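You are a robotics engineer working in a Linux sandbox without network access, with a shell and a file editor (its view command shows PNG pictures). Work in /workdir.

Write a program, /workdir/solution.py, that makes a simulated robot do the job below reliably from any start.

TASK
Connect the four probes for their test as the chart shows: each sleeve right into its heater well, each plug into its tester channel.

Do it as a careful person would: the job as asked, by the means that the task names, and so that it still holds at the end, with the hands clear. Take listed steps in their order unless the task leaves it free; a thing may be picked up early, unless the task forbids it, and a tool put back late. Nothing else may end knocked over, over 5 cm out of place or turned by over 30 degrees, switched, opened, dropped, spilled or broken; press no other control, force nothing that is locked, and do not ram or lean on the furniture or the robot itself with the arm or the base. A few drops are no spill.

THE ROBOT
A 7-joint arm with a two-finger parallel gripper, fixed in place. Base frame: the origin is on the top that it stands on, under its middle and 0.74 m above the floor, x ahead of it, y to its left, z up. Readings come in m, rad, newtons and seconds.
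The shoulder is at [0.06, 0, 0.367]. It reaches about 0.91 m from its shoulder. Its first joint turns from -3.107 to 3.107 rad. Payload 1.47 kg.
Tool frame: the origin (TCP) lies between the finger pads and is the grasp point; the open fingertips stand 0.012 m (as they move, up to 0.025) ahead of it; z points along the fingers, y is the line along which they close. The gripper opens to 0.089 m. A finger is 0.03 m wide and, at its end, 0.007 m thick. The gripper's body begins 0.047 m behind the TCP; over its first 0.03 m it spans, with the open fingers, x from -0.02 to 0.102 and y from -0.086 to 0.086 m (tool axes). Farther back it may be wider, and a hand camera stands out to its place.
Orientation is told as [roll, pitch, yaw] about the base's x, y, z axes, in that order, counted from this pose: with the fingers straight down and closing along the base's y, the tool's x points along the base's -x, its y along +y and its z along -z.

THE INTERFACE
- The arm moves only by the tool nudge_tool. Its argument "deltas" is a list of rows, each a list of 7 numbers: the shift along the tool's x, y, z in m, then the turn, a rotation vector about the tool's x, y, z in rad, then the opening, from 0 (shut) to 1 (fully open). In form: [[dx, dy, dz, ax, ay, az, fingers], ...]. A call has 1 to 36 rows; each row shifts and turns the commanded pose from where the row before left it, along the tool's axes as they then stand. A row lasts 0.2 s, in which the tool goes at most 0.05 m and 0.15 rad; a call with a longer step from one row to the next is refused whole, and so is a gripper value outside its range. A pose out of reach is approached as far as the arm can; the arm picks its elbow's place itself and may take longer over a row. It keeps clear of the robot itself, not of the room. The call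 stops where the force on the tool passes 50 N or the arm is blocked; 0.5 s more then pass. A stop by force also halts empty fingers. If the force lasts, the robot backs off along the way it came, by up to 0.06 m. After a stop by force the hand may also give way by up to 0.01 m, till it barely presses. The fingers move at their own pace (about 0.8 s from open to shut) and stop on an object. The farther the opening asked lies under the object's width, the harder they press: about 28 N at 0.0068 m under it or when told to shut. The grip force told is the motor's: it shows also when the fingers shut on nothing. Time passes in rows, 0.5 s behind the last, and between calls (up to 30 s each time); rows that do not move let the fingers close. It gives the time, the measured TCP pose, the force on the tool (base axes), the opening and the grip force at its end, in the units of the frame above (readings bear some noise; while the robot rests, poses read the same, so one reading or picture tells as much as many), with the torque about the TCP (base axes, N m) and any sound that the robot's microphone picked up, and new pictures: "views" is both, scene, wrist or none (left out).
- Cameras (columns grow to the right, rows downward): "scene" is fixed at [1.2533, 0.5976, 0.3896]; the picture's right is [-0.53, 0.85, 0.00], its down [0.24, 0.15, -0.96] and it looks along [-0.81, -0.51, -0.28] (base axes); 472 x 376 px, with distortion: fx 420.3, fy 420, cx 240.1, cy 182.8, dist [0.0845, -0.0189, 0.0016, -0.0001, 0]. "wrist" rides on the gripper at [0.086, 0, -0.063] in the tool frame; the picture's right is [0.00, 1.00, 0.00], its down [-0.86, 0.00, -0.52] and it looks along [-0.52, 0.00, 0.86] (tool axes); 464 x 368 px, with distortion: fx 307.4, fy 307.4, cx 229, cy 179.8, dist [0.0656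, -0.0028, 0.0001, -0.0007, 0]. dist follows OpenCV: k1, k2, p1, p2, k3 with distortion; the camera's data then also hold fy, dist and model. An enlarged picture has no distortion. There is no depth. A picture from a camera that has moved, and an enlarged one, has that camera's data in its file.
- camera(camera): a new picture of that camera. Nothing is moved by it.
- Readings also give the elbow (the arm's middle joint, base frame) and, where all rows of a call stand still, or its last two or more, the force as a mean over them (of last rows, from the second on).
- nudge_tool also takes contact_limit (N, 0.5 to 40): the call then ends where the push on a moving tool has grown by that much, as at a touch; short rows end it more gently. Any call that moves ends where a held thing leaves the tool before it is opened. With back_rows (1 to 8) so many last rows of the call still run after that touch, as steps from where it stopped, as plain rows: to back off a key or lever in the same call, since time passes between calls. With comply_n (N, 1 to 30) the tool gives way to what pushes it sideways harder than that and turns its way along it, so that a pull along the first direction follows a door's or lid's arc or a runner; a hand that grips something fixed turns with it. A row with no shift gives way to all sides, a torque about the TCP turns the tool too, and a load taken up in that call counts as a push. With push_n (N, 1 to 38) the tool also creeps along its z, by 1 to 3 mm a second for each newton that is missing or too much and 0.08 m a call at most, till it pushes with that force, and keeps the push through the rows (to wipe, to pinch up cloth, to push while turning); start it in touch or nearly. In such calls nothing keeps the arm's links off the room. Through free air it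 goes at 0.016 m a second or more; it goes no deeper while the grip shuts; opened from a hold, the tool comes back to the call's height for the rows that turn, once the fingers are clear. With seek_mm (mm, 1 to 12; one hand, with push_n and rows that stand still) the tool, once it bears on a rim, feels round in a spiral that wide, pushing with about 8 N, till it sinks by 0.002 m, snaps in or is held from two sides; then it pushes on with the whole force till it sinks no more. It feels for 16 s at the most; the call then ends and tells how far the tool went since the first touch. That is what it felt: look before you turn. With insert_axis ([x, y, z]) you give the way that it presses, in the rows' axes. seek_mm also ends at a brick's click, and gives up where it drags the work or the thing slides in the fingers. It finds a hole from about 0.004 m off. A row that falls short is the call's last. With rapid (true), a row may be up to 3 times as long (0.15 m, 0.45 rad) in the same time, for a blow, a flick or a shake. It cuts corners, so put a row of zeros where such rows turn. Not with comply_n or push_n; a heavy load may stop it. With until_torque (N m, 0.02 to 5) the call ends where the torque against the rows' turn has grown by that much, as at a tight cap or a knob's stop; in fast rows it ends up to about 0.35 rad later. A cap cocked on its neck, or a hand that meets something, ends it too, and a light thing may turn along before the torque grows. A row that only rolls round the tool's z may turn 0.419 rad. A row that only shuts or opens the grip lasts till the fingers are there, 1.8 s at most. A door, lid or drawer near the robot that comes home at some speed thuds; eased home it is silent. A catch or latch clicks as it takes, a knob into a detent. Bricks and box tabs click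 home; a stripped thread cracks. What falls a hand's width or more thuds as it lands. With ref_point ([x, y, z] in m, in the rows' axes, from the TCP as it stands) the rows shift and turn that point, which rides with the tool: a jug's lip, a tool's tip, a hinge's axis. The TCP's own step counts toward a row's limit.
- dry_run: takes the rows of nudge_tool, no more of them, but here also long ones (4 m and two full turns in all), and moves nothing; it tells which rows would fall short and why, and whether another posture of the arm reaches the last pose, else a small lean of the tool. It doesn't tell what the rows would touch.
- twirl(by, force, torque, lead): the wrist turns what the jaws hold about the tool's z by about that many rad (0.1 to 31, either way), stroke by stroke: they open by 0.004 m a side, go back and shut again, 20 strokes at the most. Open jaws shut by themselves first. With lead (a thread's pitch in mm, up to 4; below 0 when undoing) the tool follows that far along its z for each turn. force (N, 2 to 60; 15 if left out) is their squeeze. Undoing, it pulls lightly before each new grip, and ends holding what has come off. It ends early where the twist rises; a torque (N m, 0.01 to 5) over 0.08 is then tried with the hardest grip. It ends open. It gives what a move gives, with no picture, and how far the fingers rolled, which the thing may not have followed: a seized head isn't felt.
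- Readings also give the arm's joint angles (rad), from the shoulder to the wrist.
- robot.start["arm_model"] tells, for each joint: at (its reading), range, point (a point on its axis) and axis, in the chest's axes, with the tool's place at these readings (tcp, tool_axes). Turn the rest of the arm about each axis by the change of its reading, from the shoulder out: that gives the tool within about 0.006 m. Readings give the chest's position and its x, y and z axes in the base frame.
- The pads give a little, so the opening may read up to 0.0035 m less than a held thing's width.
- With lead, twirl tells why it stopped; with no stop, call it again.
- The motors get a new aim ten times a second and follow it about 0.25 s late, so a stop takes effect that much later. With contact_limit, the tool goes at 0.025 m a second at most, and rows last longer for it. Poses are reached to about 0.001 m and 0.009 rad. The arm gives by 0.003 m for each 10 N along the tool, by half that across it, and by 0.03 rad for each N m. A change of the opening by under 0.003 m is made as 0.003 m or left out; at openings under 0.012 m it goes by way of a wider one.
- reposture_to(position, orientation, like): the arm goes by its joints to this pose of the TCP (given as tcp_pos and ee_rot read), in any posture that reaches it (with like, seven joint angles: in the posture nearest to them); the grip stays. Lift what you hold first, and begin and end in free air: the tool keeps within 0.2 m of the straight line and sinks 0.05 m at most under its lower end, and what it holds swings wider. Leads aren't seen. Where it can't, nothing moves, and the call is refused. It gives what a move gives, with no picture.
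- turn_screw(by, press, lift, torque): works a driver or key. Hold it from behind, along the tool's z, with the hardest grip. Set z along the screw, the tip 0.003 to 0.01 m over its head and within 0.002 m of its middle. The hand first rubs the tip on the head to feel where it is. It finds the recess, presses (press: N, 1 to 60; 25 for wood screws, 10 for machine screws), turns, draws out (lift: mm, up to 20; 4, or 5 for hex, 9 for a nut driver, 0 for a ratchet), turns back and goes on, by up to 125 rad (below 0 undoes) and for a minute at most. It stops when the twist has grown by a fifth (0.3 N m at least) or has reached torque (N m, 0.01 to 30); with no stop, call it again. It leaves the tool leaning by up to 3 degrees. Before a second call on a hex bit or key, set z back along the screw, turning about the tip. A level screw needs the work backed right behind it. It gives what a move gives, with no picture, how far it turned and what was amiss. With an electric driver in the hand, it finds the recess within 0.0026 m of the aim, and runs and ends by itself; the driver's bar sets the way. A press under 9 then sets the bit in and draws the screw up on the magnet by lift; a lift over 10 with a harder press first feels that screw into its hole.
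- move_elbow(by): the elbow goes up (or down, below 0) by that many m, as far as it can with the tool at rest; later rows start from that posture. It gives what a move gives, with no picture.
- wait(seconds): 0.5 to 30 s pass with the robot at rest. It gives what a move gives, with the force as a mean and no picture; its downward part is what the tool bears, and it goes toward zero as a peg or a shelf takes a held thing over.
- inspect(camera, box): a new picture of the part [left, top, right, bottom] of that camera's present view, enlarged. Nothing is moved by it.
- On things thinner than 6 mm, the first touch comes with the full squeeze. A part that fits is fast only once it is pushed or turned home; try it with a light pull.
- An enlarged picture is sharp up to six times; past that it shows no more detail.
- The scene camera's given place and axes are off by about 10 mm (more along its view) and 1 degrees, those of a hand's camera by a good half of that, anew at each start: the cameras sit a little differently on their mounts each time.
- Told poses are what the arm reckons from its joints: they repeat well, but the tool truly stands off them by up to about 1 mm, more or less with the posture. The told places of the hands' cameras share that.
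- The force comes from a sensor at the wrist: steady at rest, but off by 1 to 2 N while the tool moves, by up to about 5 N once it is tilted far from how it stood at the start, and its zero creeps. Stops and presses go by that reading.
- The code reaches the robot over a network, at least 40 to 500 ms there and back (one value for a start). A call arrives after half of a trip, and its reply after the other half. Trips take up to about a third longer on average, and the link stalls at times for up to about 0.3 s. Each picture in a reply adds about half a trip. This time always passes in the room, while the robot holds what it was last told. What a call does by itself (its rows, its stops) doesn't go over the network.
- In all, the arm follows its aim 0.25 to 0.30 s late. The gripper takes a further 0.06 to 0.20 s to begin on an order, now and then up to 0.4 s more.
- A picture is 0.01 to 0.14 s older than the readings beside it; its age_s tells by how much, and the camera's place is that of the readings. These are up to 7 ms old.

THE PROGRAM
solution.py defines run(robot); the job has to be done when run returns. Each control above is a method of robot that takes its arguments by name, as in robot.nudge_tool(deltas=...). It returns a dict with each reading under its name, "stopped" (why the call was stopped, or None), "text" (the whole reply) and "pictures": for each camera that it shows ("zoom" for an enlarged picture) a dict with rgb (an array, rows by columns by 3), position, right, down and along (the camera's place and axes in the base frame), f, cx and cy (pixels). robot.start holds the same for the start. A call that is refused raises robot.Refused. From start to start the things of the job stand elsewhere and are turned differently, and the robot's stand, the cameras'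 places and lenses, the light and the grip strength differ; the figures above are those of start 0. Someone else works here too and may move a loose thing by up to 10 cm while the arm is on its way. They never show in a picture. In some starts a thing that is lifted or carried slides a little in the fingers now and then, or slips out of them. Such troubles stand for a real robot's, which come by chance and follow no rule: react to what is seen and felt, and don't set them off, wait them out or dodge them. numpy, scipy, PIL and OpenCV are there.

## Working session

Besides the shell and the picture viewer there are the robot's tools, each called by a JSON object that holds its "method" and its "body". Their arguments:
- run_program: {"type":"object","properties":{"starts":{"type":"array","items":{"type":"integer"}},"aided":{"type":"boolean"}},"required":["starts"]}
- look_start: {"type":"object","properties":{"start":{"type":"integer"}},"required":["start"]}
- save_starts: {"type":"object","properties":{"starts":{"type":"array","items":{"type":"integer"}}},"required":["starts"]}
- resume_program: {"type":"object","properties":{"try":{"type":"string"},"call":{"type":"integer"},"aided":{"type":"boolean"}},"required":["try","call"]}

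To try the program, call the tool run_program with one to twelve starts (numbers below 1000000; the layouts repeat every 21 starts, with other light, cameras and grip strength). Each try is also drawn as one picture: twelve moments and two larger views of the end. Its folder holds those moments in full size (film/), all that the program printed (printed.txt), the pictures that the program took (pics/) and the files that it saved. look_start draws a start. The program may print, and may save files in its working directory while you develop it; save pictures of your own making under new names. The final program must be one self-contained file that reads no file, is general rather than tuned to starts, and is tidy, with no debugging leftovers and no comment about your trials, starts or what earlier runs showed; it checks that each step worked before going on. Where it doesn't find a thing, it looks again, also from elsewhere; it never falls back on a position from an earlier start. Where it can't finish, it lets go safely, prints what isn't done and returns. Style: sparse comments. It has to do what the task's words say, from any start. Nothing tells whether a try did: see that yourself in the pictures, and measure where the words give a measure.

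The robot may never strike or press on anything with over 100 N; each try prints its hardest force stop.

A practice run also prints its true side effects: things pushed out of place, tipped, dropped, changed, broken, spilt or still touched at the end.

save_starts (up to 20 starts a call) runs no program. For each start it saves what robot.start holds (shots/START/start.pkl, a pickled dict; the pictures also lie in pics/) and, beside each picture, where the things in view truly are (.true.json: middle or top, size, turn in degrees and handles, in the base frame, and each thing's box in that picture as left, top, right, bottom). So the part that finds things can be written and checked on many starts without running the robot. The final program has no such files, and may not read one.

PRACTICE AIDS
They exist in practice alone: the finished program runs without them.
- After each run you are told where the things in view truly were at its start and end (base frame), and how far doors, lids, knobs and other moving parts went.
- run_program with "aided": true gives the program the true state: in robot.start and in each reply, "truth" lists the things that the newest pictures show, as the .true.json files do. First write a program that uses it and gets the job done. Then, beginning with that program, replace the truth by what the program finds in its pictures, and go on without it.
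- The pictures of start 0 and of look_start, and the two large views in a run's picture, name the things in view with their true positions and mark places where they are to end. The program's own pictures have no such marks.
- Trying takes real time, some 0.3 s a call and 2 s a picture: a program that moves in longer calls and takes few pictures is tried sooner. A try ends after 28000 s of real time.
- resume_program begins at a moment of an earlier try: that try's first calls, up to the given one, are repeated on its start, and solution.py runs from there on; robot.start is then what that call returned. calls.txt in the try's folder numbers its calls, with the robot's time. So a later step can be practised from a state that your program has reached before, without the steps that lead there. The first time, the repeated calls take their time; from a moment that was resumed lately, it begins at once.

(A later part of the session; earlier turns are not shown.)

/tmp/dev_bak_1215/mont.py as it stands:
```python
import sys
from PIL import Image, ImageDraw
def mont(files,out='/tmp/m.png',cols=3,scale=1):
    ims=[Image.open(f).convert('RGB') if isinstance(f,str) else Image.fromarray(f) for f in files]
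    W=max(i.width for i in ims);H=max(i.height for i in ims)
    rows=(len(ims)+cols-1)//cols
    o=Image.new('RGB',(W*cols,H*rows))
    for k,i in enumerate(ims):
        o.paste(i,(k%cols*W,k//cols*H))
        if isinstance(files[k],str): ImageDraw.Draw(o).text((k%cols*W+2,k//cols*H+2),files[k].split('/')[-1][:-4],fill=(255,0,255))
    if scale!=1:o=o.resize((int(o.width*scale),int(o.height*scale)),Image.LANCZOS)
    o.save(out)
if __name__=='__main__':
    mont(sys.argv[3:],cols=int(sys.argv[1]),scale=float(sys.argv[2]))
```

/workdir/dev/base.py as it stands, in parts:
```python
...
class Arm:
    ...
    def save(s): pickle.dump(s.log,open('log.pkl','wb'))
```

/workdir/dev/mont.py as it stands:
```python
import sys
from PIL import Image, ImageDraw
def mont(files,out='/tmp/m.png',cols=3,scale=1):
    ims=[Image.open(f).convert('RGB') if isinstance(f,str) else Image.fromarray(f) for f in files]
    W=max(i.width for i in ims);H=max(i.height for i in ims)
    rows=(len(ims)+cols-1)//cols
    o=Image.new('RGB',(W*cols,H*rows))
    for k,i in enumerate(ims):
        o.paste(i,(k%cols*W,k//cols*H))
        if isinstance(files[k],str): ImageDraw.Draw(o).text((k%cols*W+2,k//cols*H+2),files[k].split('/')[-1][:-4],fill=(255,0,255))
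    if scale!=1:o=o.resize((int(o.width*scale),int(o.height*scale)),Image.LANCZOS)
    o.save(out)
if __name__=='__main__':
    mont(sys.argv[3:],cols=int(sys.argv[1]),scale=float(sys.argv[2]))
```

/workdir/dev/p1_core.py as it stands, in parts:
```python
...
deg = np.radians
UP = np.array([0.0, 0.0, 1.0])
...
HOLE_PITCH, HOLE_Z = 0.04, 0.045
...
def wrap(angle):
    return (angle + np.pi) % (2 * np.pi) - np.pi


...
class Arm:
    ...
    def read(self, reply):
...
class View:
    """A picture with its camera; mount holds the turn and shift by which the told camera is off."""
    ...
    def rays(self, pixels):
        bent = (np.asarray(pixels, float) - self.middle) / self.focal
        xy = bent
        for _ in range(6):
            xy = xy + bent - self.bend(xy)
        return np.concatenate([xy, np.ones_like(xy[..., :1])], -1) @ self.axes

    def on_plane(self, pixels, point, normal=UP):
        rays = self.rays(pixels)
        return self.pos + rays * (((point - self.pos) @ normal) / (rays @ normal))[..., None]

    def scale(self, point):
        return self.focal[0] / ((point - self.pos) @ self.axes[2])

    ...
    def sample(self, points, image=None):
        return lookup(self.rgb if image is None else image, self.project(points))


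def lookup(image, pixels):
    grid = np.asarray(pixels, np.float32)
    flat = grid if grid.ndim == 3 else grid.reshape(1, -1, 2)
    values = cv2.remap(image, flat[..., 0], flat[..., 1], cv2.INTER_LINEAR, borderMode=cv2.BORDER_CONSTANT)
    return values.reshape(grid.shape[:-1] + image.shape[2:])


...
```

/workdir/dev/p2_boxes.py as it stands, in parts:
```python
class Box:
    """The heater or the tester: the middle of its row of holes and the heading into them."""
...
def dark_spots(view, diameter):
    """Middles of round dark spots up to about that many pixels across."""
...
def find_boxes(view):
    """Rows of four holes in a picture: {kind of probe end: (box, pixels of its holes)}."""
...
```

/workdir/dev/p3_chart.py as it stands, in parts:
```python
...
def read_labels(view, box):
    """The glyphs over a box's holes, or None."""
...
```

View /workdir/runs/036_start70026/film.png

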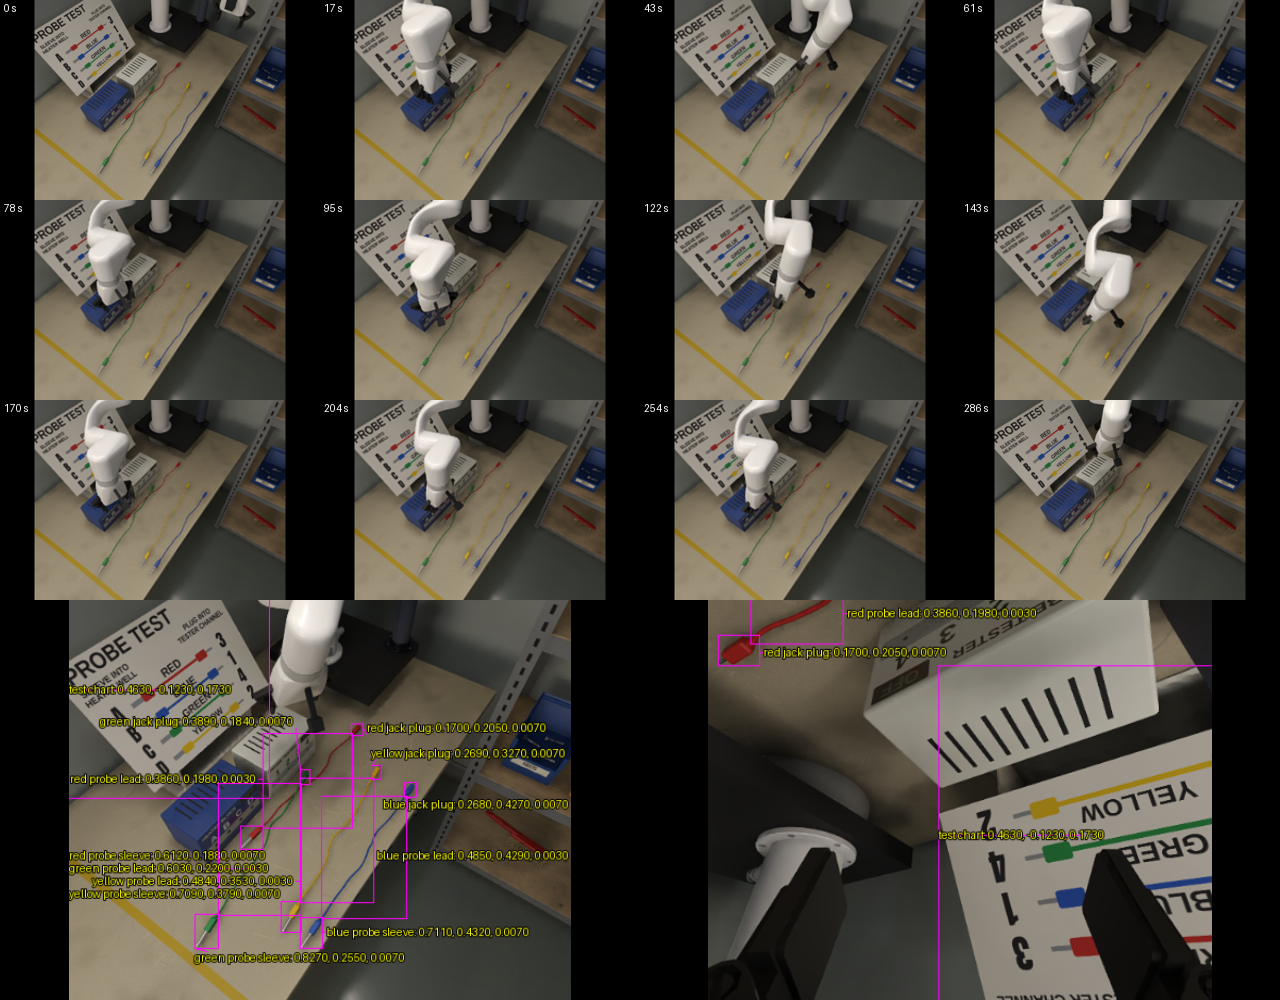

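```bash
cd /workdir && cat dev/p2*.py
```

```text
class Box:
    """The heater or the tester: the middle of its row of holes and the heading into them."""

    def __init__(self, middle, heading):
        self.middle, self.heading = np.array(middle, float), heading

    @property
    def inward(self):
        return level(self.heading)

    @property
    def right(self):
        return level(self.heading - np.pi / 2)

    @property
    def holes(self):
        return self.middle + np.outer(np.arange(4) - 1.5, self.right) * HOLE_PITCH

    def at(self, right, out, z):
        return at_height(self.middle + right * self.right - out * self.inward, z)

    def local(self, points):
        """Points as (to the right of the middle, out from the face, height)."""
        return (points - at_height(self.middle, 0)) @ np.array([self.right, -self.inward, UP]).T

    def corners(self, low, high):
        return np.array([self.at(*corner) for corner in itertools.product(*zip(low, high))])


def dark_spots(view, diameter):
    """Middles of round dark spots up to about that many pixels across."""
    grey = cv2.GaussianBlur(view.rgb.astype(np.float32).mean(2), (0, 0), max(0.7, diameter / 22))
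    size = int(diameter * 1.5) // 2 * 2 + 5
    ground = cv2.morphologyEx(grey, cv2.MORPH_CLOSE, cv2.getStructuringElement(cv2.MORPH_ELLIPSE, (size, size)))
    depth = 1 - grey / np.maximum(ground, 12)
    count, labels, stats, _ = cv2.connectedComponentsWithStats((depth > 0.25).astype(np.uint8))
    spots = []
    for i in range(1, count):
        x, y, w, h, area = stats[i]
        if area < max(3, 0.012 * diameter ** 2) or max(w, h) > size or area < 0.5 * w * h or max(w, h) > 3 * min(w, h):
            continue
        if x < 2 or y < 2 or x + w > view.width - 2 or y + h > view.height - 2:
            continue
        window = np.s_[y - 1:y + h + 1, x - 1:x + w + 1]
        peak = depth[window][labels[window] == i].max()
        weight = np.clip(depth[window] / peak - 0.3, 0, 0.4)
        row, col = ndimage.center_of_mass(weight)
        spots.append((x - 1 + col, y - 1 + row))
    return np.array(spots).reshape(-1, 2)


def find_boxes(view):
    """Rows of four holes in a picture: {kind of probe end: (box, pixels of its holes)}."""
    middle = view.on_plane([view.width / 2, view.height / 2], HOLE_Z * UP)
    pixels = dark_spots(view, 0.011 * abs(view.scale(middle)))
    pixels = pixels[view.rays(pixels)[:, 2] < -0.15]
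    found, best = {}, {}
    if len(pixels) < 4:
        return found
    points = view.on_plane(pixels, HOLE_Z * UP)
    tree = cKDTree(points)
    for i, j in tree.query_pairs(3 * HOLE_PITCH * 1.09):
        if np.linalg.norm(points[j] - points[i]) < 3 * HOLE_PITCH * 0.91:
            continue
        if np.cross(points[j] - points[i], points[i] - view.pos)[2] < 0:
            i, j = j, i
        miss, row = tree.query(np.linspace(points[i], points[j], 4))
        if miss.max() > 0.0015:
            continue
        along = points[j] - points[i]
        box = Box(points[row].mean(0), np.arctan2(along[1], along[0]) + np.pi / 2)
        between = box.middle + np.outer([-1, 0, 1], box.right) * HOLE_PITCH
        strip = view.sample(np.vstack([between + dz * UP for dz in (-0.006, 0, 0.006)])).astype(float)
        body = np.median(view.sample(between - 0.024 * UP), 0) + 4.0
        grey, holes = strip.mean(1), lookup(view.rgb, pixels[row]).mean(1)
        tint = (body[2] / body[0]) / ((np.median(strip[:, 2]) + 4) / (np.median(strip[:, 0]) + 4))
        flaw = np.ptp(grey) / grey.mean()
        if flaw > 0.5 or holes.max() > 0.8 * np.median(grey) or (tint < 1.6 and body.mean() < 1.1 * grey.mean()):
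            continue
        kind = "sleeve" if tint > 1.6 else "plug"
        if flaw + miss.max() * 300 < best.get(kind, np.inf):
            found[kind], best[kind] = (box, pixels[row]), flaw + miss.max() * 300
    return found


def calibrate(boxes, sightings, mount):
    """Fits both boxes and the camera's mount to sightings (view, kind, pixels); gives the rms miss in m."""
    kinds = list(boxes)

    def misses(values):
        mount[:] = values[:6]
        for i, kind in enumerate(kinds):
            x, y, boxes[kind].heading = values[7 + 3 * i:10 + 3 * i]
            boxes[kind].middle = np.array([x, y, values[6]])
        return np.concatenate([((view.project(boxes[kind].holes) - pixels) / view.scale(boxes[kind].middle)).ravel()
                               for view, kind, pixels in sightings])

    def residuals(values):
        return np.r_[misses(values) / 0.0005, values[:3] / 0.015, values[3:6] / 0.008, (values[6] - HOLE_Z) / 0.0003]

    first = np.r_[mount, HOLE_Z, np.ravel([[*boxes[k].middle[:2], boxes[k].heading] for k in kinds])]
    fit = least_squares(residuals, first, loss="soft_l1", x_scale=0.01)
    return np.sqrt(np.mean(misses(fit.x) ** 2))
```

```bash
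cd /workdir && grep -n "def \|^class " dev/p5*.py dev/p4*.py dev/p3*.py | head -120; ls dev
```

```text
dev/p5_job.py:3:def hand_points(opening):
dev/p5_job.py:13:def gap_to(points, low, high):
dev/p5_job.py:17:def grip_pose(point, rot, opening, floor):
dev/p5_job.py:24:def other_kind(kind):
dev/p5_job.py:28:def apart(points, point):
dev/p5_job.py:32:def flat(points, origin, heading):
dev/p5_job.py:37:class Station:
dev/p5_job.py:40:    def __init__(self, robot):
dev/p5_job.py:45:    def look_at(self, target, heading, lean, distance, row=0.0, points=None, margin=10):
dev/p5_job.py:51:    def set_up(self):
dev/p5_job.py:63:    def view_holes(self, kind):
dev/p5_job.py:80:    def measure_boxes(self):
dev/p5_job.py:93:    def read_chart(self, labels):
dev/p5_job.py:109:    def home(self, key):
dev/p5_job.py:114:    def clear_of_boxes(self, point, distance):
dev/p5_job.py:117:    def sight(self, view):
dev/p5_job.py:123:    def clearance(self, pos, rot, opening, own=None):
dev/p5_job.py:133:    def allows(self, pos, rot, opening):
dev/p5_job.py:141:class Job(Station):
dev/p5_job.py:144:    def __init__(self, robot):
dev/p5_job.py:150:    def survey(self):
dev/p5_job.py:168:    def look_down(self, point):
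dev/p5_job.py:183:    def handle_grips(self, end, sight, flips=(0, 1)):
dev/p5_job.py:199:            def meets(points, margin):
dev/p5_job.py:219:    def lead_grip(self, key, sight, near=None):
dev/p5_job.py:250:    def partner(self, key):
dev/p5_job.py:255:    def landing(self, key, grip, towed):
dev/p5_job.py:303:    def hover(self, grip):
dev/p5_job.py:307:    def close(self, grip, least, most):
dev/p5_job.py:322:    def carry(self, pos, rot, limit=6, **options):
dev/p5_job.py:332:    def uncover(self, grip):
dev/p5_job.py:339:    def bring_over(self, pos, rot):
dev/p5_job.py:350:    def lay(self, pos, rot):
dev/p5_job.py:355:    def let_go(self):
dev/p5_job.py:365:    def shift(self, key, grips, width, towed=None):
dev/p5_job.py:378:    def take(self, end, sight, grip):
dev/p5_job.py:396:    def poise(self, key, axis, tip):
dev/p5_job.py:408:    def present(self, key, grip, held, view):
dev/p5_job.py:431:    def feed(self, key, rot, tip, hole, unloaded):
dev/p5_job.py:456:    def insert(self, key, rot, tip, hole):
dev/p5_job.py:473:    def release(self):
dev/p5_job.py:477:    def connect(self, key, end, sight):
dev/p5_job.py:493:    def press_home(self, key):
dev/p5_job.py:506:    def check(self, kind):
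dev/p5_job.py:522:    def close_look(self, key):
dev/p5_job.py:539:    def due(self, key):
dev/p5_job.py:544:    def shift_handle(self, key, end, sight, towed=None):
dev/p5_job.py:548:    def shift_lead(self, key, *_):
dev/p5_job.py:562:    def tow(self, key, *_):
dev/p5_job.py:570:    def strokes(self, end, sight):
dev/p5_job.py:591:    def rub(self, pos, way, unloaded):
dev/p5_job.py:603:    def stroke(self, _, end, sight):
dev/p5_job.py:625:    def advance(self, key):
dev/p5_job.py:643:    def urgency(self, key):
dev/p5_job.py:657:    def step(self):
dev/p5_job.py:677:    def undone(self):
dev/p5_job.py:680:    def work(self):
dev/p5_job.py:692:def run(robot):
dev/p4_probes.py:3:class End:
dev/p4_probes.py:6:    def __init__(self, colour, kind, front, frame):
dev/p4_probes.py:11:    def heading(self):
dev/p4_probes.py:15:    def pitch(self):
dev/p4_probes.py:19:    def middle(self):
dev/p4_probes.py:23:    def tip(self):
dev/p4_probes.py:26:    def at(self, along):
dev/p4_probes.py:29:    def nudged(self, change):
dev/p4_probes.py:35:    def carried(self, before, after):
dev/p4_probes.py:41:def probe_parts(kind):
dev/p4_probes.py:43:    def rings(*sections):
dev/p4_probes.py:59:def silhouette(view, end, roll=0.0):
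dev/p4_probes.py:83:def edge_profiles(view, end, reach, blur, gap):
dev/p4_probes.py:109:def fit_end(views, end, spread, gap=0.0):
dev/p4_probes.py:121:        def strength(changes):
dev/p4_probes.py:136:def cover(view, colour, fronts, frames):
dev/p4_probes.py:146:def kind_of(view, end):
dev/p4_probes.py:161:def end_at(view, colour, middle):
dev/p4_probes.py:174:def lying_end(above, near, end):
dev/p4_probes.py:188:def gripped_end(near, view, end, arm):
dev/p4_probes.py:203:def held_end(view, expected, gap):
dev/p4_probes.py:216:def hole_seen(view, home):
dev/p4_probes.py:230:def end_in_hole(view, home):
dev/p4_probes.py:242:class Sight:
dev/p4_probes.py:245:    def __init__(self, view, bench, solids):
dev/p4_probes.py:272:    def bodies_beside(self, end):
dev/p4_probes.py:280:def thinned(points):
dev/p3_chart.py:3:def tints(rgb, blur=0.7):
dev/p3_chart.py:7:    def lead(high, low, usual, washed_out):
dev/p3_chart.py:15:def glyph(ink):
dev/p3_chart.py:29:def read_labels(view, box):
dev/p3_chart.py:40:def chart_rows(sheet):
dev/p3_chart.py:55:def read_chart(sheet, labels):
base.py
bench.py
brief.py
build.sh
cam.py
col.py
dbg.py
dbg2.py
e1.py
e2.py
e3.py
e4.py
ed.py
expo.py
final.sh
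final_v1.py
kind.py
load.py
mkexp.py
mkgrip.py
mkset.py
mont.py
off.py
old_job.py
old_probes.py
p1_core.py
p2_boxes.py
p3_chart.py
p4_probes.py
p5_job.py
setup_quick.py
show.py
sum.sh
t_setup.py
tgrip.py
v17
v18
```

```bash
cd /workdir && python3 -c "
from PIL import Image
import glob
fs=sorted(glob.glob('runs/036_start70026/pics/*.png'))[1:13]
W=Image.new('RGB',(464*4,368*3))
for i,f in enumerate(fs):
    W.paste(Image.open(f).convert('RGB').resize((464,368)),(464*(i%4),368*(i//4)))
    print(f)
W.save('/tmp/m.png')
"
```

```text
runs/036_start70026/pics/000_wrist.png
runs/036_start70026/pics/005_wrist.png
runs/036_start70026/pics/008_zoom.png
runs/036_start70026/pics/012_zoom.png
runs/036_start70026/pics/016_zoom.png
runs/036_start70026/pics/019_zoom.png
runs/036_start70026/pics/023_zoom.png
runs/036_start70026/pics/028_zoom.png
runs/036_start70026/pics/033_zoom.png
runs/036_start70026/pics/036_zoom.png
runs/036_start70026/pics/040_wrist.png
runs/036_start70026/pics/043_wrist.png
```

View /tmp/m.png

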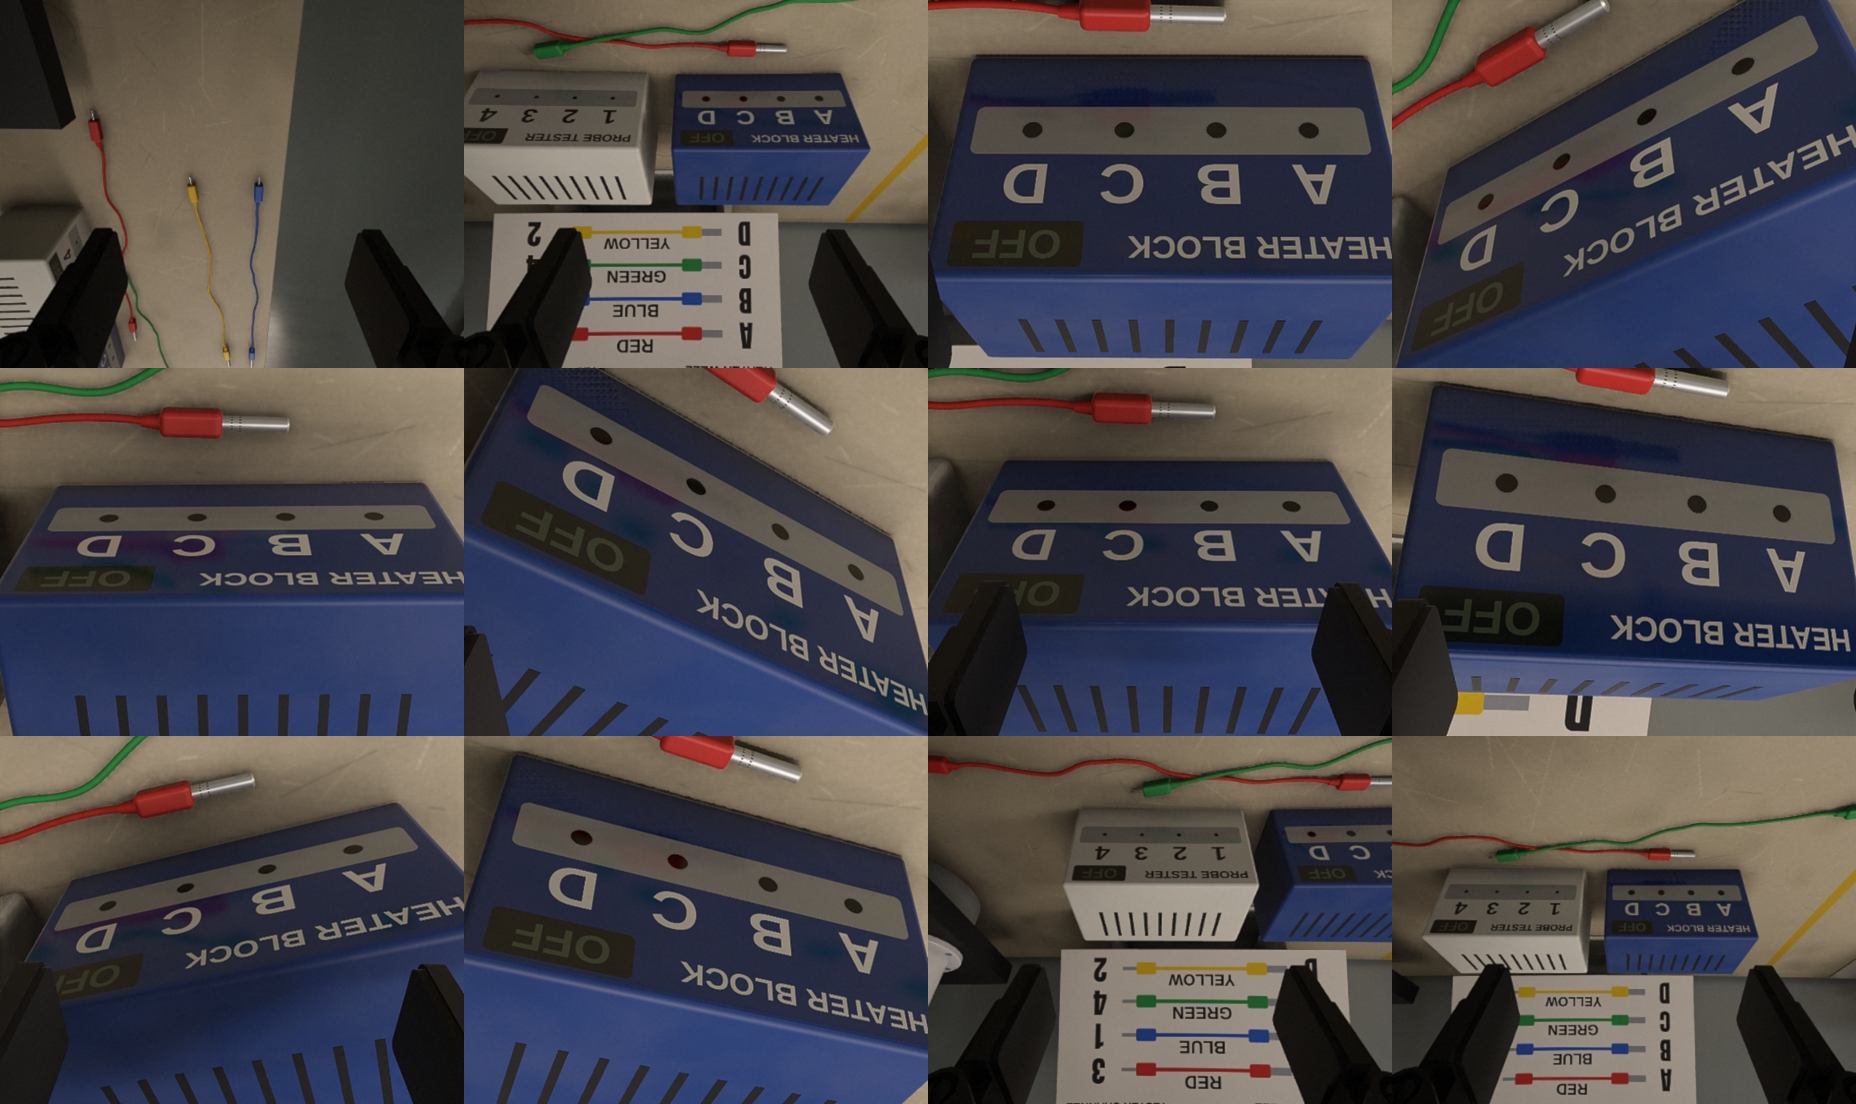

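```bash
cd /workdir && sed -n 1,182p dev/p5_job.py; cat dev/p3_chart.py; cat dev/load.py dev/t_setup.py dev/mkset.py dev/ed.py dev/final.sh dev/build.sh
```

```text
def hand_points(opening):
    """Points that fill the fingers, the gripper and its camera, in the tool's axes."""
    half = opening / 2
    blocks = ((-0.014, 0.014, half + FINGER_THICK, 0.005, FINGERTIP), (-0.016, 0.016, half + 0.018, -0.02, 0.005),
              (-0.019, 0.019, half + 0.036, -0.044, -0.02), (-0.019, 0.019, half + 0.0505, -0.08, -0.044),
              (0.02, 0.11, 0.045, -0.1, -0.045), (-0.04, 0.04, 0.055, -0.2, -0.08))
    return np.vstack([np.stack(np.meshgrid(np.linspace(x0, x1, 4), np.linspace(-y, y, 5), np.linspace(z0, z1, 6)), -1)
                      .reshape(-1, 3) for x0, x1, y, z0, z1 in blocks])


def gap_to(points, low, high):
    return np.linalg.norm(points - np.clip(points, low, high), axis=1).min()


def grip_pose(point, rot, opening, floor):
    """Tool position that has the point between the fingers, their lowest corner no lower than floor."""
    lowest = (point[2] + FINGERTIP * rot[2, 2] - FINGER_HALF * abs(rot[2, 0])
              - (opening / 2 + FINGER_THICK) * abs(rot[2, 1]))
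    return point - rot[:, 2] * max(GRIP_REACH, (lowest - floor) / rot[2, 2])


def other_kind(kind):
    return KINDS[1 - KINDS.index(kind)]


def apart(points, point):
    return np.linalg.norm((points - point)[..., :2], axis=-1)


def flat(points, origin, heading):
    """Distances along a heading and across it."""
    return np.abs((points - origin) @ np.array([level(heading), level(heading + np.pi / 2)]).T).T


class Station:
    """The arm, its camera and the fixed things: finds the boxes and reads the chart."""

    def __init__(self, robot):
        self.arm = Arm(robot)
        self.eye = Eye(robot, self.arm)
        self.boxes, self.wiring, self.placed, self.bench = {}, {}, set(), None

    def look_at(self, target, heading, lean, distance, row=0.0, points=None, margin=10):
        """A picture of the target from that side, or None where the arm cannot go there."""
        rot = attitude(heading, lean)
        pos = self.eye.tool_for(rot, target, distance, row)
        return self.eye.look(points, margin) if self.arm.fly(pos, rot, FULL_GAP) else None

    def set_up(self):
        self.arm.move([self.arm.pos[0], max(self.arm.pos[1], 0.1), 0.4], opening=FULL_GAP)
        for heading, y, x in itertools.product(deg([-90, -60, -120]), (0.27, 0.37, 0.17), (0.55, 0.4, 0.66)):
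            if self.arm.fly(np.array([x, y, 0.27]), attitude(heading, deg(25))):
                self.boxes.update({kind: box for kind, (box, _) in find_boxes(self.eye.look()).items()})
            if len(self.boxes) == 2:
                labels = self.measure_boxes()
                if labels:
                    return self.read_chart(labels)
                self.boxes, self.eye.mount[:] = {}, 0
        raise Setback("the holes of the heater and the tester were not found")

    def view_holes(self, kind):
        """Sightings of a box's holes that agree, from several sides, and the labels over the holes."""
        box, rows, agreed, labels = self.boxes[kind], [], [], None
        face = box.corners((-0.08, 0, HOLE_Z - 0.01), (0.08, 0, HOLE_Z + 0.045))
        for aside, lean, distance in ((0, 25, 0.26), (-35, 10, 0.24), (0, -5, 0.3), (35, 10, 0.24), (0, 10, 0.18),
                                      (15, 35, 0.22), (-15, 0, 0.2), (-20, 30, 0.3), (20, 15, 0.3)):
            view = self.look_at(box.middle, box.heading + deg(aside), deg(lean), distance, 0.0, face, 6)
            found = view and find_boxes(view).get(kind)
            if found:
                rows.append((view, *found))
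                middle = np.median([row[1].middle for row in rows], 0)
                agreed = [row for row in rows if np.linalg.norm(row[1].middle - middle) < 0.015]
                labels = next((l for l in (read_labels(*row[:2]) for row in agreed) if l is not None), None)
            if len(agreed) >= 5 and labels is not None:
                break
        return [(view, kind, pixels) for view, _, pixels in agreed], labels if len(agreed) >= 3 else None

    def measure_boxes(self):
        """Places the boxes and the camera exactly; gives the labels of the holes, or None if it failed."""
        sightings, labels = [], {}
        for kind in KINDS:
            seen, labels[kind] = self.view_holes(kind)
            if labels[kind] is None:
                return None
            sightings += seen
        miss = calibrate(self.boxes, sightings, self.eye.mount)
        say("rms", round(miss * 1000, 2), len(sightings), self.eye.mount, [(b.middle, round(wrap(b.heading), 4)) for b in self.boxes.values()]) #D
        self.bench = Box((self.boxes["sleeve"].middle + self.boxes["plug"].middle) / 2, self.boxes["sleeve"].heading)
        return labels if miss < 0.001 else None

    def read_chart(self, labels):
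        """Reads the chart from one side after another until two readings agree."""
        bench, readings = self.bench, []
        across, up = np.meshgrid(np.arange(-0.42, 0.42, 0.001), np.arange(0.2, -0.2, -0.001))
        slope, stances = 0.87 * UP + 0.5 * bench.inward, ((30, 0.5), (18, 0.46), (35, 0.56))
        sheet = bench.at(0, -0.2, 0.17) + across[..., None] * bench.right + up[..., None] * slope
        for right, (lean, distance) in itertools.product((0, 0.1, -0.1, 0.2, -0.2), stances):
            view = self.look_at(bench.at(right, -0.18, 0.17), bench.heading, deg(lean), distance, deg(-3))
            wiring = view and read_chart(view.sample(sheet), labels)
            say("chart", wiring and list(wiring.values())) #D
            if wiring and wiring in readings:
                self.wiring = wiring
                return
            readings.append(wiring)
        raise Setback("the chart could not be read")

    def home(self, key):
        """An end as it sits when it is right in its hole."""
        box = self.boxes[key[1]]
        return End(*key, box.holes[self.wiring[key]], turn(box.heading * UP))

    def clear_of_boxes(self, point, distance):
        return point - self.bench.inward * max(0.0, distance - self.bench.local(point)[1])

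    def sight(self, view):
        solids = [box.corners((-0.1, -0.11, 0), (0.1, 0.004, 0.118)) for box in self.boxes.values()]
        solids += [Box(self.home(key).front, self.bench.heading).corners((-0.009, 0, 0.036), (0.009, 0.036, 0.054))
                   for key in self.placed]
        return Sight(view, self.bench, solids)

    def clearance(self, pos, rot, opening, own=None):
        """How near the hand would come to the boxes, the chart, the shelf, the robot and the ends in their holes."""
        points = pos + hand_points(opening) @ rot.T
        gaps = [gap_to(box.local(points), (-0.096, -0.11, 0), (0.096, 0, 0.115)) for box in self.boxes.values()]
        gaps += [gap_to(self.bench.local(points), *solid) for solid in ROOM]
        gaps += [gap_to(points, *solid) for solid in STAND]
        holes = [Box(self.home(key).front, self.bench.heading) for key in self.placed - {own}]
        gaps += [gap_to(hole.local(points), (-0.007, 0, 0), (0.007, 0.045, 0.052)) for hole in holes]
        return min(gaps)

    def allows(self, pos, rot, opening):
        """The joint angles for a pose that is clear and can be reached from above, else None."""
        if min(self.clearance(pos + rise * UP, rot, opening) for rise in (0, 0.03)) < 0.003:
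            return None
        above = self.arm.chain.solve(pos + HOVER * UP, rot)
        return None if above is None or abs(above[6]) > 2.96 else self.arm.chain.solve(pos, rot)


class Job(Station):
    """Takes the ends to their holes, and shifts those that cannot be taken where they lie."""

    def __init__(self, robot):
        super().__init__(robot)
        self.sights, self.loose, self.proud = [], {}, {}
        self.setbacks, self.used, self.stuck, self.missed, self.last = Counter(), Counter(), set(), [], None
        self.random = np.random.default_rng(0)

    def survey(self):
        """Looks over the table in front of the boxes and notes the loose ends."""
        self.sights = []
        shift = self.random.uniform(-1, 1, 2) * min(0.06, 0.02 * sum(self.setbacks.values()))
        for out in (0.17 + shift[1], 0.27):
            for x in (0.33, 0.66):
                middle = np.array([x + shift[0], self.bench.at(0, out, 0)[1], 0])
                view = self.look_at(middle, self.bench.heading, deg(-20), 0.44, deg(-9))
                if view:
                    tag(f"survey") #D
                    self.sights.append(self.sight(view))
            seen = sorted(((end, sight) for sight in self.sights for end in sight.ends), key=lambda pair: pair[0].match)
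            self.loose = {(end.colour, end.kind): (end, sight) for end, sight in seen
                          if (end.colour, end.kind) not in self.placed}
            if len(self.loose) + len(self.placed) == len(self.wiring):
                break
        say("loose", *[f"{k[0][0]}{k[1][0]}({e.front[0]*1000:.0f},{self.bench.local(e.front)[1]*1000:.0f},{np.degrees(e.heading):.0f})" for k, (e, _) in self.loose.items()]) #D

    def look_down(self, point):
        """A sight of the table round a point, from as nearly straight above as the arm reaches, or None."""
        patch = at_height(point, 0) + np.array([[0.085, 0.085, 0], [-0.085, -0.085, 0]])
        for inward, aside, distance in itertools.product((0, 0.05, -0.06, 0.1, 0.17), (0, -60, -90), (0.29, 0.4)):
            rot = attitude(self.bench.heading + deg(aside), deg(-20))
            above = self.clear_of_boxes(at_height(point, 0), 0.06) - inward * level(self.arm.chain.bearing(point))
            pos = self.eye.tool_for(rot, above, distance, deg(-11))
            joints = self.arm.chain.solve(pos, rot)
            fine = joints is not None and joints[3] < 2.9 and self.clearance(pos, rot, FULL_GAP) > 0.02
            if fine and self.arm.fly(pos, rot, FULL_GAP):
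                view = self.eye.look(patch, 0)
                tag("down") #D
                return self.sight(view)
        return None



def tints(rgb, blur=0.7):
    """How strongly each pixel shows each probe colour, in the order of COLOURS; over 1 counts."""
    r, g, b = np.moveaxis(cv2.GaussianBlur(rgb.astype(np.float32), (0, 0), blur), -1, 0)

    def lead(high, low, usual, washed_out):
        return (high - low) / (high + low + 14) / np.interp(high, (225, 252), (usual, washed_out))

    yellow = np.minimum(lead(np.minimum(r, g), b, 0.32, 0.17), 2 + lead(r, g, 0.1, 0.1))
    return np.stack([lead(r, np.maximum(g, b), 0.2, 0.135), lead(b, np.maximum(r, g), 0.11, 0.05),
                     lead(g, np.maximum(r, b), 0.11, 0.05), yellow], -1).astype(np.float32)


def glyph(ink):
    """The letter or digit that stands on a patch's middle line, scaled to a standard size, or None."""
    _, labels, stats, _ = cv2.connectedComponentsWithStats((ink > 0.5).astype(np.uint8))
    rows, cols = ink.shape
    whole = [(area, i) for i, (x, y, w, h, area) in enumerate(stats)
             if i and 0 < x < cols - w and 0 < y < rows - h and h > 0.45 * rows]
    if not whole:
        return None
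    y, x = np.nonzero(labels == max(whole)[1])
    grid = np.meshgrid(np.linspace(-2.2, 2.2, 24) * x.std() + x.mean(), np.linspace(y.min(), y.max(), 24))
    shape = cv2.GaussianBlur(lookup(np.clip(ink, 0, 1).astype(np.float32), np.dstack(grid)), (0, 0), 1.2).ravel()
    return unit(shape - shape.mean())


def read_labels(view, box):
    """The glyphs over a box's holes, or None."""
    across, up = np.meshgrid(np.arange(-0.016, 0.016, 0.0005), np.arange(0.0405, 0.014, -0.0005))
    glyphs = []
    for hole in box.holes:
        red = view.sample(hole + across[..., None] * box.right + up[..., None] * UP)[..., 0].astype(float)
        ink = np.abs(red - np.median(red))
        glyphs.append(glyph(ink / max(np.percentile(ink, 93), 1)))
    return None if any(g is None for g in glyphs) else np.array(glyphs)


def chart_rows(sheet):
    """Left and right handle of each colour's drawing on an upright picture of the chart (1 px a mm), or None."""
    rows = []
    for tint in np.moveaxis(tints(sheet), -1, 0):
        solid = cv2.morphologyEx((tint > 1).astype(np.uint8), cv2.MORPH_OPEN, np.ones((10, 10)))
        _, _, stats, middles = cv2.connectedComponentsWithStats(solid)
        blocks = middles[(stats[:, 2] < 55) & (stats[:, 3] < stats[:, 2])]
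        pairs = [(abs(b[1] - a[1]), *a, *b) for a in blocks for b in blocks
                 if 100 < b[0] - a[0] < 250 and abs(b[1] - a[1]) < 40]
        if not pairs:
            return None
        rows.append(min(pairs)[1:])
    return np.reshape(rows, (4, 2, 2))


def read_chart(sheet, labels):
    """{(colour, kind of end): number of its hole}, by matching the chart's glyphs to the boxes' labels, or None."""
    rows = chart_rows(sheet)
    if rows is None:
        return None
    paper = sheet.max(2).astype(np.float32)
    slants = np.polyfit([0, 1], [np.polyfit(rows[:, side, 1], rows[:, side, 0], 1)[0] for side in (0, 1)], 1)
    wiring = {}
    for kind, place in (("sleeve", -0.47), ("plug", 1.43)):
        along, down = np.meshgrid(place + np.linspace(-0.16, 0.16, 80), np.linspace(-0.16, 0.16, 80))
        column, likeness = unit(np.array([np.polyval(slants, place), 1])), []
        for left, right in rows:
            patch = lookup(paper, left + along[..., None] * (right - left)
                           + down[..., None] * column * np.linalg.norm(right - left))
            dark, light = np.percentile(patch, [3, 70])
            shape = glyph((light - patch) / max(light - dark, 1))
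            if shape is None:
                return None
            likeness.append(labels[kind] @ shape)
        orders = itertools.permutations(range(4))
        ranked = sorted((np.array(likeness)[range(4), order].sum(), order) for order in orders)
        if ranked[-1][0] < 2.0 or ranked[-1][0] - ranked[-2][0] < 0.06:
            return None
        wiring.update({(colour, kind): hole for colour, hole in zip(COLOURS, ranked[-1][1])})
    return wiring
import pickle,sys,glob,json
sys.path.insert(0,'/workdir/dev')
from mont import mont
for f in sorted(glob.glob('/workdir/dev/p[0-9]_*.py')): exec(compile(open(f).read(),f,'exec'))
np.set_printoptions(precision=4,suppress=True,linewidth=200)

def run(robot):
    L=[]
    try: go(robot,L)
    finally: pickle.dump(L,open('log.pkl','wb'))
def go(robot,L):
    arm,eye,boxes=quick_setup(robot)
    bench=Box((boxes['sleeve'].middle+boxes['plug'].middle)/2,boxes['sleeve'].heading)
    B={k:(b.middle,b.heading) for k,b in boxes.items()}
    for k,b in boxes.items():
        R=attitude(b.heading,deg(25)); ok=arm.fly(eye.tool_for(R,b.middle,0.26,deg(-5)),R)
        L.append(keep(eye.look(b.holes,20),arm,tag=k,boxes=B,ok=ok))
    for lean,d,u in ((30,0.5,0),(15,0.5,0),(30,0.55,0.1)):
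        R=attitude(bench.heading,deg(lean)); ok=arm.fly(eye.tool_for(R,bench.at(u,-0.18,0.17),d,deg(-3)),R)
        L.append(keep(eye.look(),arm,tag='chart',ok=ok))
    for x in (0.33,0.66):
        R=attitude(bench.heading,deg(-18)); c=bench.at(0,0.17,0); c[0]=x
        ok=arm.fly(eye.tool_for(R,c,0.42,deg(-13)),R)
        L.append(keep(eye.look(),arm,tag='survey',ok=ok))
        o=robot.camera(camera='wrist'); L[-1]['truth']=o.get('truth')
        for t in o['truth']:
            if 'sleeve' in t['name'] and 'probe' in t['name'] and x>0.5 or 'jack plug' in t['name'] and x<0.5:
                p=np.array(t['centre']); L.append(keep(eye.look(p+np.array([[.045,.03,0],[-.045,-.03,0]]),0),arm,tag=t['name'],centre=p))
    say([l.get('ok') for l in L],arm.reply['time'])
exec(open('/workdir/dev/off.py').read())
out=[]; rnd=np.random.default_rng(1)
for run in sorted(glob.glob('runs/029_*')+glob.glob('runs/022_*')):
    if '215' in run: continue
    L=pickle.load(open(run+'/log.pkl','rb'))
    for tagname,n in (('down',5),('survey',1)):
      idx=[i for i,l in enumerate(L) if l.get('tag')==tagname]
      for i in rnd.choice(idx,n,replace=False):
        out.append((run,int(i),tagname,L[i]['P'],L[i]['mount'],L[0]['boxes'],L[0]['wiring'],L[i]['placed']))
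pickle.dump(out,open('/tmp/set.pkl','wb')); print(len(out))
C,B,H,P,J=['dev/'+f for f in ('p1_core.py','p2_boxes.py','p3_chart.py','p4_probes.py','p5_job.py')]
def sub(f,a,b):
    s=open(f).read(); assert s.count(a)==1,(f,a,s.count(a)); open(f,'w').write(s.replace(a,b))
def between(f,a,b,new):
    s=open(f).read(); i=s.index(a); k=s.index(b,i); open(f,'w').write(s[:i]+new+s[k:])
#!/bin/bash
cd /workdir; cat dev/p[0-9]_*.py | grep -v '#D$' > solution.py; python3 -c "import ast;ast.parse(open('solution.py').read())"; wc -l solution.py
#!/bin/bash
cd /workdir; cat dev/p[0-9]_*.py "$@" > solution.py; python3 -c "import ast;ast.parse(open('solution.py').read())"; wc -l solution.py
```

```bash
cd /workdir && cat runs/036_start70026/pics/008_zoom.json; cat > dev/boxdiag.py <<'EOF'
exec(open('/workdir/dev/load.py').read())
from PIL import Image
def pic(f):
    d=json.load(open(f[:-4]+'.json')); d['rgb']=np.array(Image.open(f).convert('RGB')); return d
def cands(view):
    middle = view.on_plane([view.width / 2, view.height / 2], HOLE_Z * UP)
    pixels = dark_spots(view, 0.011 * abs(view.scale(middle)))
    pixels = pixels[view.rays(pixels)[:, 2] < -0.15]
    out=[]
    if len(pixels)<4: return out
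    points = view.on_plane(pixels, HOLE_Z * UP)
    tree = cKDTree(points)
    for i, j in tree.query_pairs(3 * HOLE_PITCH * 1.15):
        L=np.linalg.norm(points[j] - points[i])
        if L < 3 * HOLE_PITCH * 0.85: continue
        if np.cross(points[j] - points[i], points[i] - view.pos)[2] < 0: i, j = j, i
        miss, row = tree.query(np.linspace(points[i], points[j], 4))
        if miss.max() > 0.003: continue
        along = points[j] - points[i]
        box = Box(points[row].mean(0), np.arctan2(along[1], along[0]) + np.pi / 2)
        between = box.middle + np.outer([-1, 0, 1], box.right) * HOLE_PITCH
        strip = view.sample(np.vstack([between + dz * UP for dz in (-0.006, 0, 0.006)])).astype(float)
        body = np.median(view.sample(between - 0.024 * UP), 0) + 4.0
        grey, holes = strip.mean(1), lookup(view.rgb, pixels[row]).mean(1)
        tint = (body[2] / body[0]) / ((np.median(strip[:, 2]) + 4) / (np.median(strip[:, 0]) + 4))
        flaw = np.ptp(grey) / grey.mean()
        out.append(dict(mid=box.middle,h=np.degrees(wrap(box.heading)),L=L/0.12,miss=miss.max()*1000,flaw=flaw,holes=holes.max()/np.median(grey),tint=tint,body=body.mean()/grey.mean(),box=box,px=pixels[row]))
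    return out
if __name__=='__main__':
  for f in sorted(glob.glob(sys.argv[1]+'/pics/*.png'))[1:int(sys.argv[2])]:
    if 'scene' in f: continue
    v=View(pic(f),np.zeros(6))
    print(f[-14:],list(find_boxes(v)))
    for c in cands(v):
        print('    ',c['mid'],*[f"{k} {c[k]:.2f}" for k in ('h','L','miss','flaw','holes','tint','body')], 'labels', read_labels(v,c['box']) is not None)
EOF
python3 dev/boxdiag.py runs/036_start70026 24
```

```text
{"position": [0.6194, 0.3714, 0.1896], "right": [1.0, -0.0017, 0.001], "down": [-0.0018, -0.554, 0.8326], "along": [-0.0009, -0.8326, -0.554], "f": 645.0, "cx": 232.7, "cy": 146.0, "age_s": 0.103}/000_wrist.png []
/005_wrist.png ['sleeve', 'plug']
     [0.4133 0.1559 0.045 ] h -90.16 L 0.93 miss 0.16 flaw 0.17 holes 0.29 tint 0.93 body 1.27 labels True
     [0.6191 0.1554 0.045 ] h -90.20 L 0.94 miss 0.22 flaw 0.19 holes 0.31 tint 1.74 body 0.54 labels True
s/008_zoom.png []
     [0.6229 0.1641 0.045 ] h -90.37 L 0.90 miss 0.15 flaw 0.12 holes 0.31 tint 1.83 body 0.51 labels True
s/012_zoom.png []
     [0.6256 0.1586 0.045 ] h -90.05 L 0.90 miss 0.10 flaw 0.18 holes 0.35 tint 1.63 body 0.56 labels True
s/016_zoom.png []
     [0.623  0.1603 0.045 ] h -90.16 L 0.93 miss 0.11 flaw 0.12 holes 0.46 tint 1.45 body 0.56 labels True
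s/019_zoom.png []
     [0.6181 0.1626 0.045 ] h -90.14 L 0.91 miss 0.14 flaw 0.25 holes 0.48 tint 1.57 body 0.57 labels True
s/023_zoom.png []
     [0.622  0.1616 0.045 ] h -90.23 L 0.88 miss 0.18 flaw 0.27 holes 0.33 tint 1.98 body 0.46 labels True
s/028_zoom.png []
     [0.619  0.1678 0.045 ] h -90.48 L 0.87 miss 0.21 flaw 0.15 holes 0.33 tint 1.88 body 0.50 labels False
s/033_zoom.png []
     [0.6237 0.1601 0.045 ] h -90.13 L 0.89 miss 0.16 flaw 0.17 holes 0.44 tint 1.65 body 0.51 labels True
s/036_zoom.png ['sleeve']
     [0.6203 0.1631 0.045 ] h -90.30 L 0.92 miss 0.14 flaw 0.19 holes 0.32 tint 1.68 body 0.53 labels True
/040_wrist.png ['plug']
     [0.4032 0.1553 0.045 ] h -90.15 L 0.94 miss 0.11 flaw 0.18 holes 0.26 tint 0.95 body 1.24 labels True
/043_wrist.png ['sleeve', 'plug']
     [0.6193 0.1617 0.045 ] h -90.33 L 0.94 miss 0.18 flaw 0.12 holes 0.28 tint 1.80 body 0.51 labels True
     [0.4135 0.1627 0.045 ] h -90.29 L 0.93 miss 0.17 flaw 0.17 holes 0.34 tint 0.93 body 1.16 labels True
     [0.3973 0.1269 0.045 ] h -90.46 L 1.04 miss 0.86 flaw 0.09 holes 0.78 tint 1.02 body 0.77 labels False
s/047_zoom.png []
     [0.6226 0.1649 0.045 ] h -90.36 L 0.90 miss 0.14 flaw 0.13 holes 0.33 tint 1.84 body 0.52 labels True
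s/051_zoom.png []
     [0.6255 0.1595 0.045 ] h -90.05 L 0.90 miss 0.11 flaw 0.19 holes 0.29 tint 1.66 body 0.58 labels True
s/055_zoom.png []
     [0.623  0.1608 0.045 ] h -90.18 L 0.93 miss 0.12 flaw 0.14 holes 0.45 tint 1.43 body 0.57 labels True
s/059_zoom.png []
     [0.6183 0.163  0.045 ] h -90.13 L 0.91 miss 0.21 flaw 0.25 holes 0.41 tint 1.54 body 0.57 labels True
s/062_zoom.png []
     [0.622  0.1624 0.045 ] h -90.23 L 0.88 miss 0.19 flaw 0.24 holes 0.30 tint 1.94 body 0.48 labels True
s/067_zoom.png []
     [0.6193 0.1683 0.045 ] h -90.50 L 0.87 miss 0.19 flaw 0.15 holes 0.34 tint 2.17 body 0.46 labels False
s/072_zoom.png []
     [0.6235 0.1606 0.045 ] h -90.17 L 0.89 miss 0.14 flaw 0.17 holes 0.43 tint 1.65 body 0.51 labels True
s/076_zoom.png ['sleeve']
     [0.6206 0.1634 0.045 ] h -90.28 L 0.92 miss 0.14 flaw 0.22 holes 0.32 tint 1.76 body 0.53 labels True
/079_wrist.png ['plug', 'sleeve']
     [0.4032 0.1611 0.045 ] h -90.36 L 0.94 miss 0.29 flaw 0.14 holes 0.34 tint 0.95 body 1.24 labels True
     [0.6113 0.16   0.045 ] h -90.21 L 0.95 miss 0.09 flaw 0.11 holes 0.30 tint 1.85 body 0.51 labels True
s/083_zoom.png []
     [0.6222 0.1641 0.045 ] h -90.36 L 0.90 miss 0.16 flaw 0.10 holes 0.33 tint 1.71 body 0.53 labels True
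s/087_zoom.png []
     [0.6248 0.1591 0.045 ] h -90.05 L 0.90 miss 0.11 flaw 0.17 holes 0.33 tint 1.62 body 0.57 labels True
```

```bash
cd /workdir && ls -d runs/*/ | sed 's/_start.*//' | sort | uniq -c | tail -20; du -sh runs; nproc; cat > dev/boxstat.py <<'EOF'
import sys
sys.argv=sys.argv[:1]
src=open('/workdir/dev/boxdiag.py').read().split("if __name__")[0].replace('1.15','1.3').replace('0.85','0.72')
exec(src)
import re,os
from multiprocessing import Pool
lay={}
for run in sorted(glob.glob('runs/03[2-4]_*')):
    n=int(run.split('start')[1])%21
    if n in lay or not os.path.exists(run+'/log.pkl'): continue
    lay[n]=pickle.load(open(run+'/log.pkl','rb'))[0]['boxes']
print(sorted(lay), lay[0])
def one(run):
    n=int(run.split('start')[1]); out=[]
    if n%21 not in lay: return out
    fs=[f for f in sorted(glob.glob(run+'/pics/*.png')) if 'scene' not in f][1:(60 if n==70026 else 13)]
    for f in fs:
        v=View(pic(f),np.zeros(6))
        for c in cands(v):
            kind=None
            for k,(m,h) in lay[n%21].items():
                if np.linalg.norm(c['mid']-m)<0.03 and abs(wrap(deg(c['h'])-h))<0.08 and c['miss']<0.6: kind=k
            c.pop('box'); c.pop('px'); c.update(kind=kind,f=f,n=n); out.append(c)
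    return out
runs=[r for r in sorted(glob.glob('runs/0[23]*_start*')) if os.path.isdir(r+'/pics')]
with Pool(4) as p: R=sum(p.map(one,runs),[])
pickle.dump((lay,R),open('/tmp/boxstat.pkl','wb'))
print(len(runs),len(R))
for k in ('sleeve','plug',None):
    S=[c for c in R if c['kind']==k]; print(k,len(S))
    for q in ('L','miss','flaw','holes','tint','body'):
        print('   ',q,np.round(np.percentile([c[q] for c in S],[0,1,5,50,95,99,100]),2))
EOF
time python3 dev/boxstat.py
```

```text
     12 runs/017
     12 runs/018
      1 runs/019
      1 runs/020
      1 runs/021
     12 runs/022
      1 runs/023
      1 runs/024
      1 runs/025
      1 runs/026
      1 runs/027
      1 runs/028
     12 runs/029
      1 runs/030
      1 runs/031
     12 runs/032
     12 runs/033
     12 runs/034
     12 runs/035
     10 runs/036
7.8G	runs
2
[0, 1, 2, 3, 4, 5, 6, 7, 8, 9, 10, 11, 12, 13, 14, 15, 16, 17, 18, 19, 20] {'sleeve': (array([0.6201, 0.0051, 0.0449]), np.float64(4.710221744560092)), 'plug': (array([0.4   , 0.0051, 0.0449]), np.float64(4.709697282553919))}
92 1341
sleeve 617
    L [0.87 0.88 0.91 1.   1.05 1.07 1.1 ]
    miss [0.01 0.04 0.06 0.13 0.28 0.37 0.49]
    flaw [0.02 0.03 0.04 0.1  0.22 0.26 0.3 ]
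    holes [0.17 0.2  0.24 0.33 0.47 0.5  0.62]
    tint [1.   1.08 1.53 1.87 2.3  3.04 3.52]
    body [0.04 0.05 0.46 0.53 0.59 0.61 0.66]
plug 497
    L [0.92 0.93 0.95 1.   1.05 1.07 1.12]
    miss [0.04 0.05 0.08 0.15 0.33 0.52 0.6 ]
    flaw [0.02 0.04 0.05 0.11 0.2  0.26 0.34]
    holes [0.12 0.17 0.23 0.35 0.53 0.7  0.87]
    tint [0.92 0.92 0.93 0.95 0.99 1.06 1.11]
    body [0.04 0.05 1.19 1.26 1.31 1.33 1.34]
None 227
    L [0.73 0.73 0.74 1.07 1.27 1.29 1.3 ]
    miss [0.42 0.51 0.66 2.09 2.97 2.98 2.99]
    flaw [0.01 0.03 0.03 0.27 1.57 2.11 2.44]
    holes [0.16 0.25 0.33 0.95 1.88 5.13 6.37]
    tint [0.36 0.44 0.47 1.   1.32 2.25 2.4 ]
    body [0.05 0.23 0.59 1.15 2.07 2.2  2.58]
real	0m22.573s
user	0m42.132s
sys	0m1.158s
```

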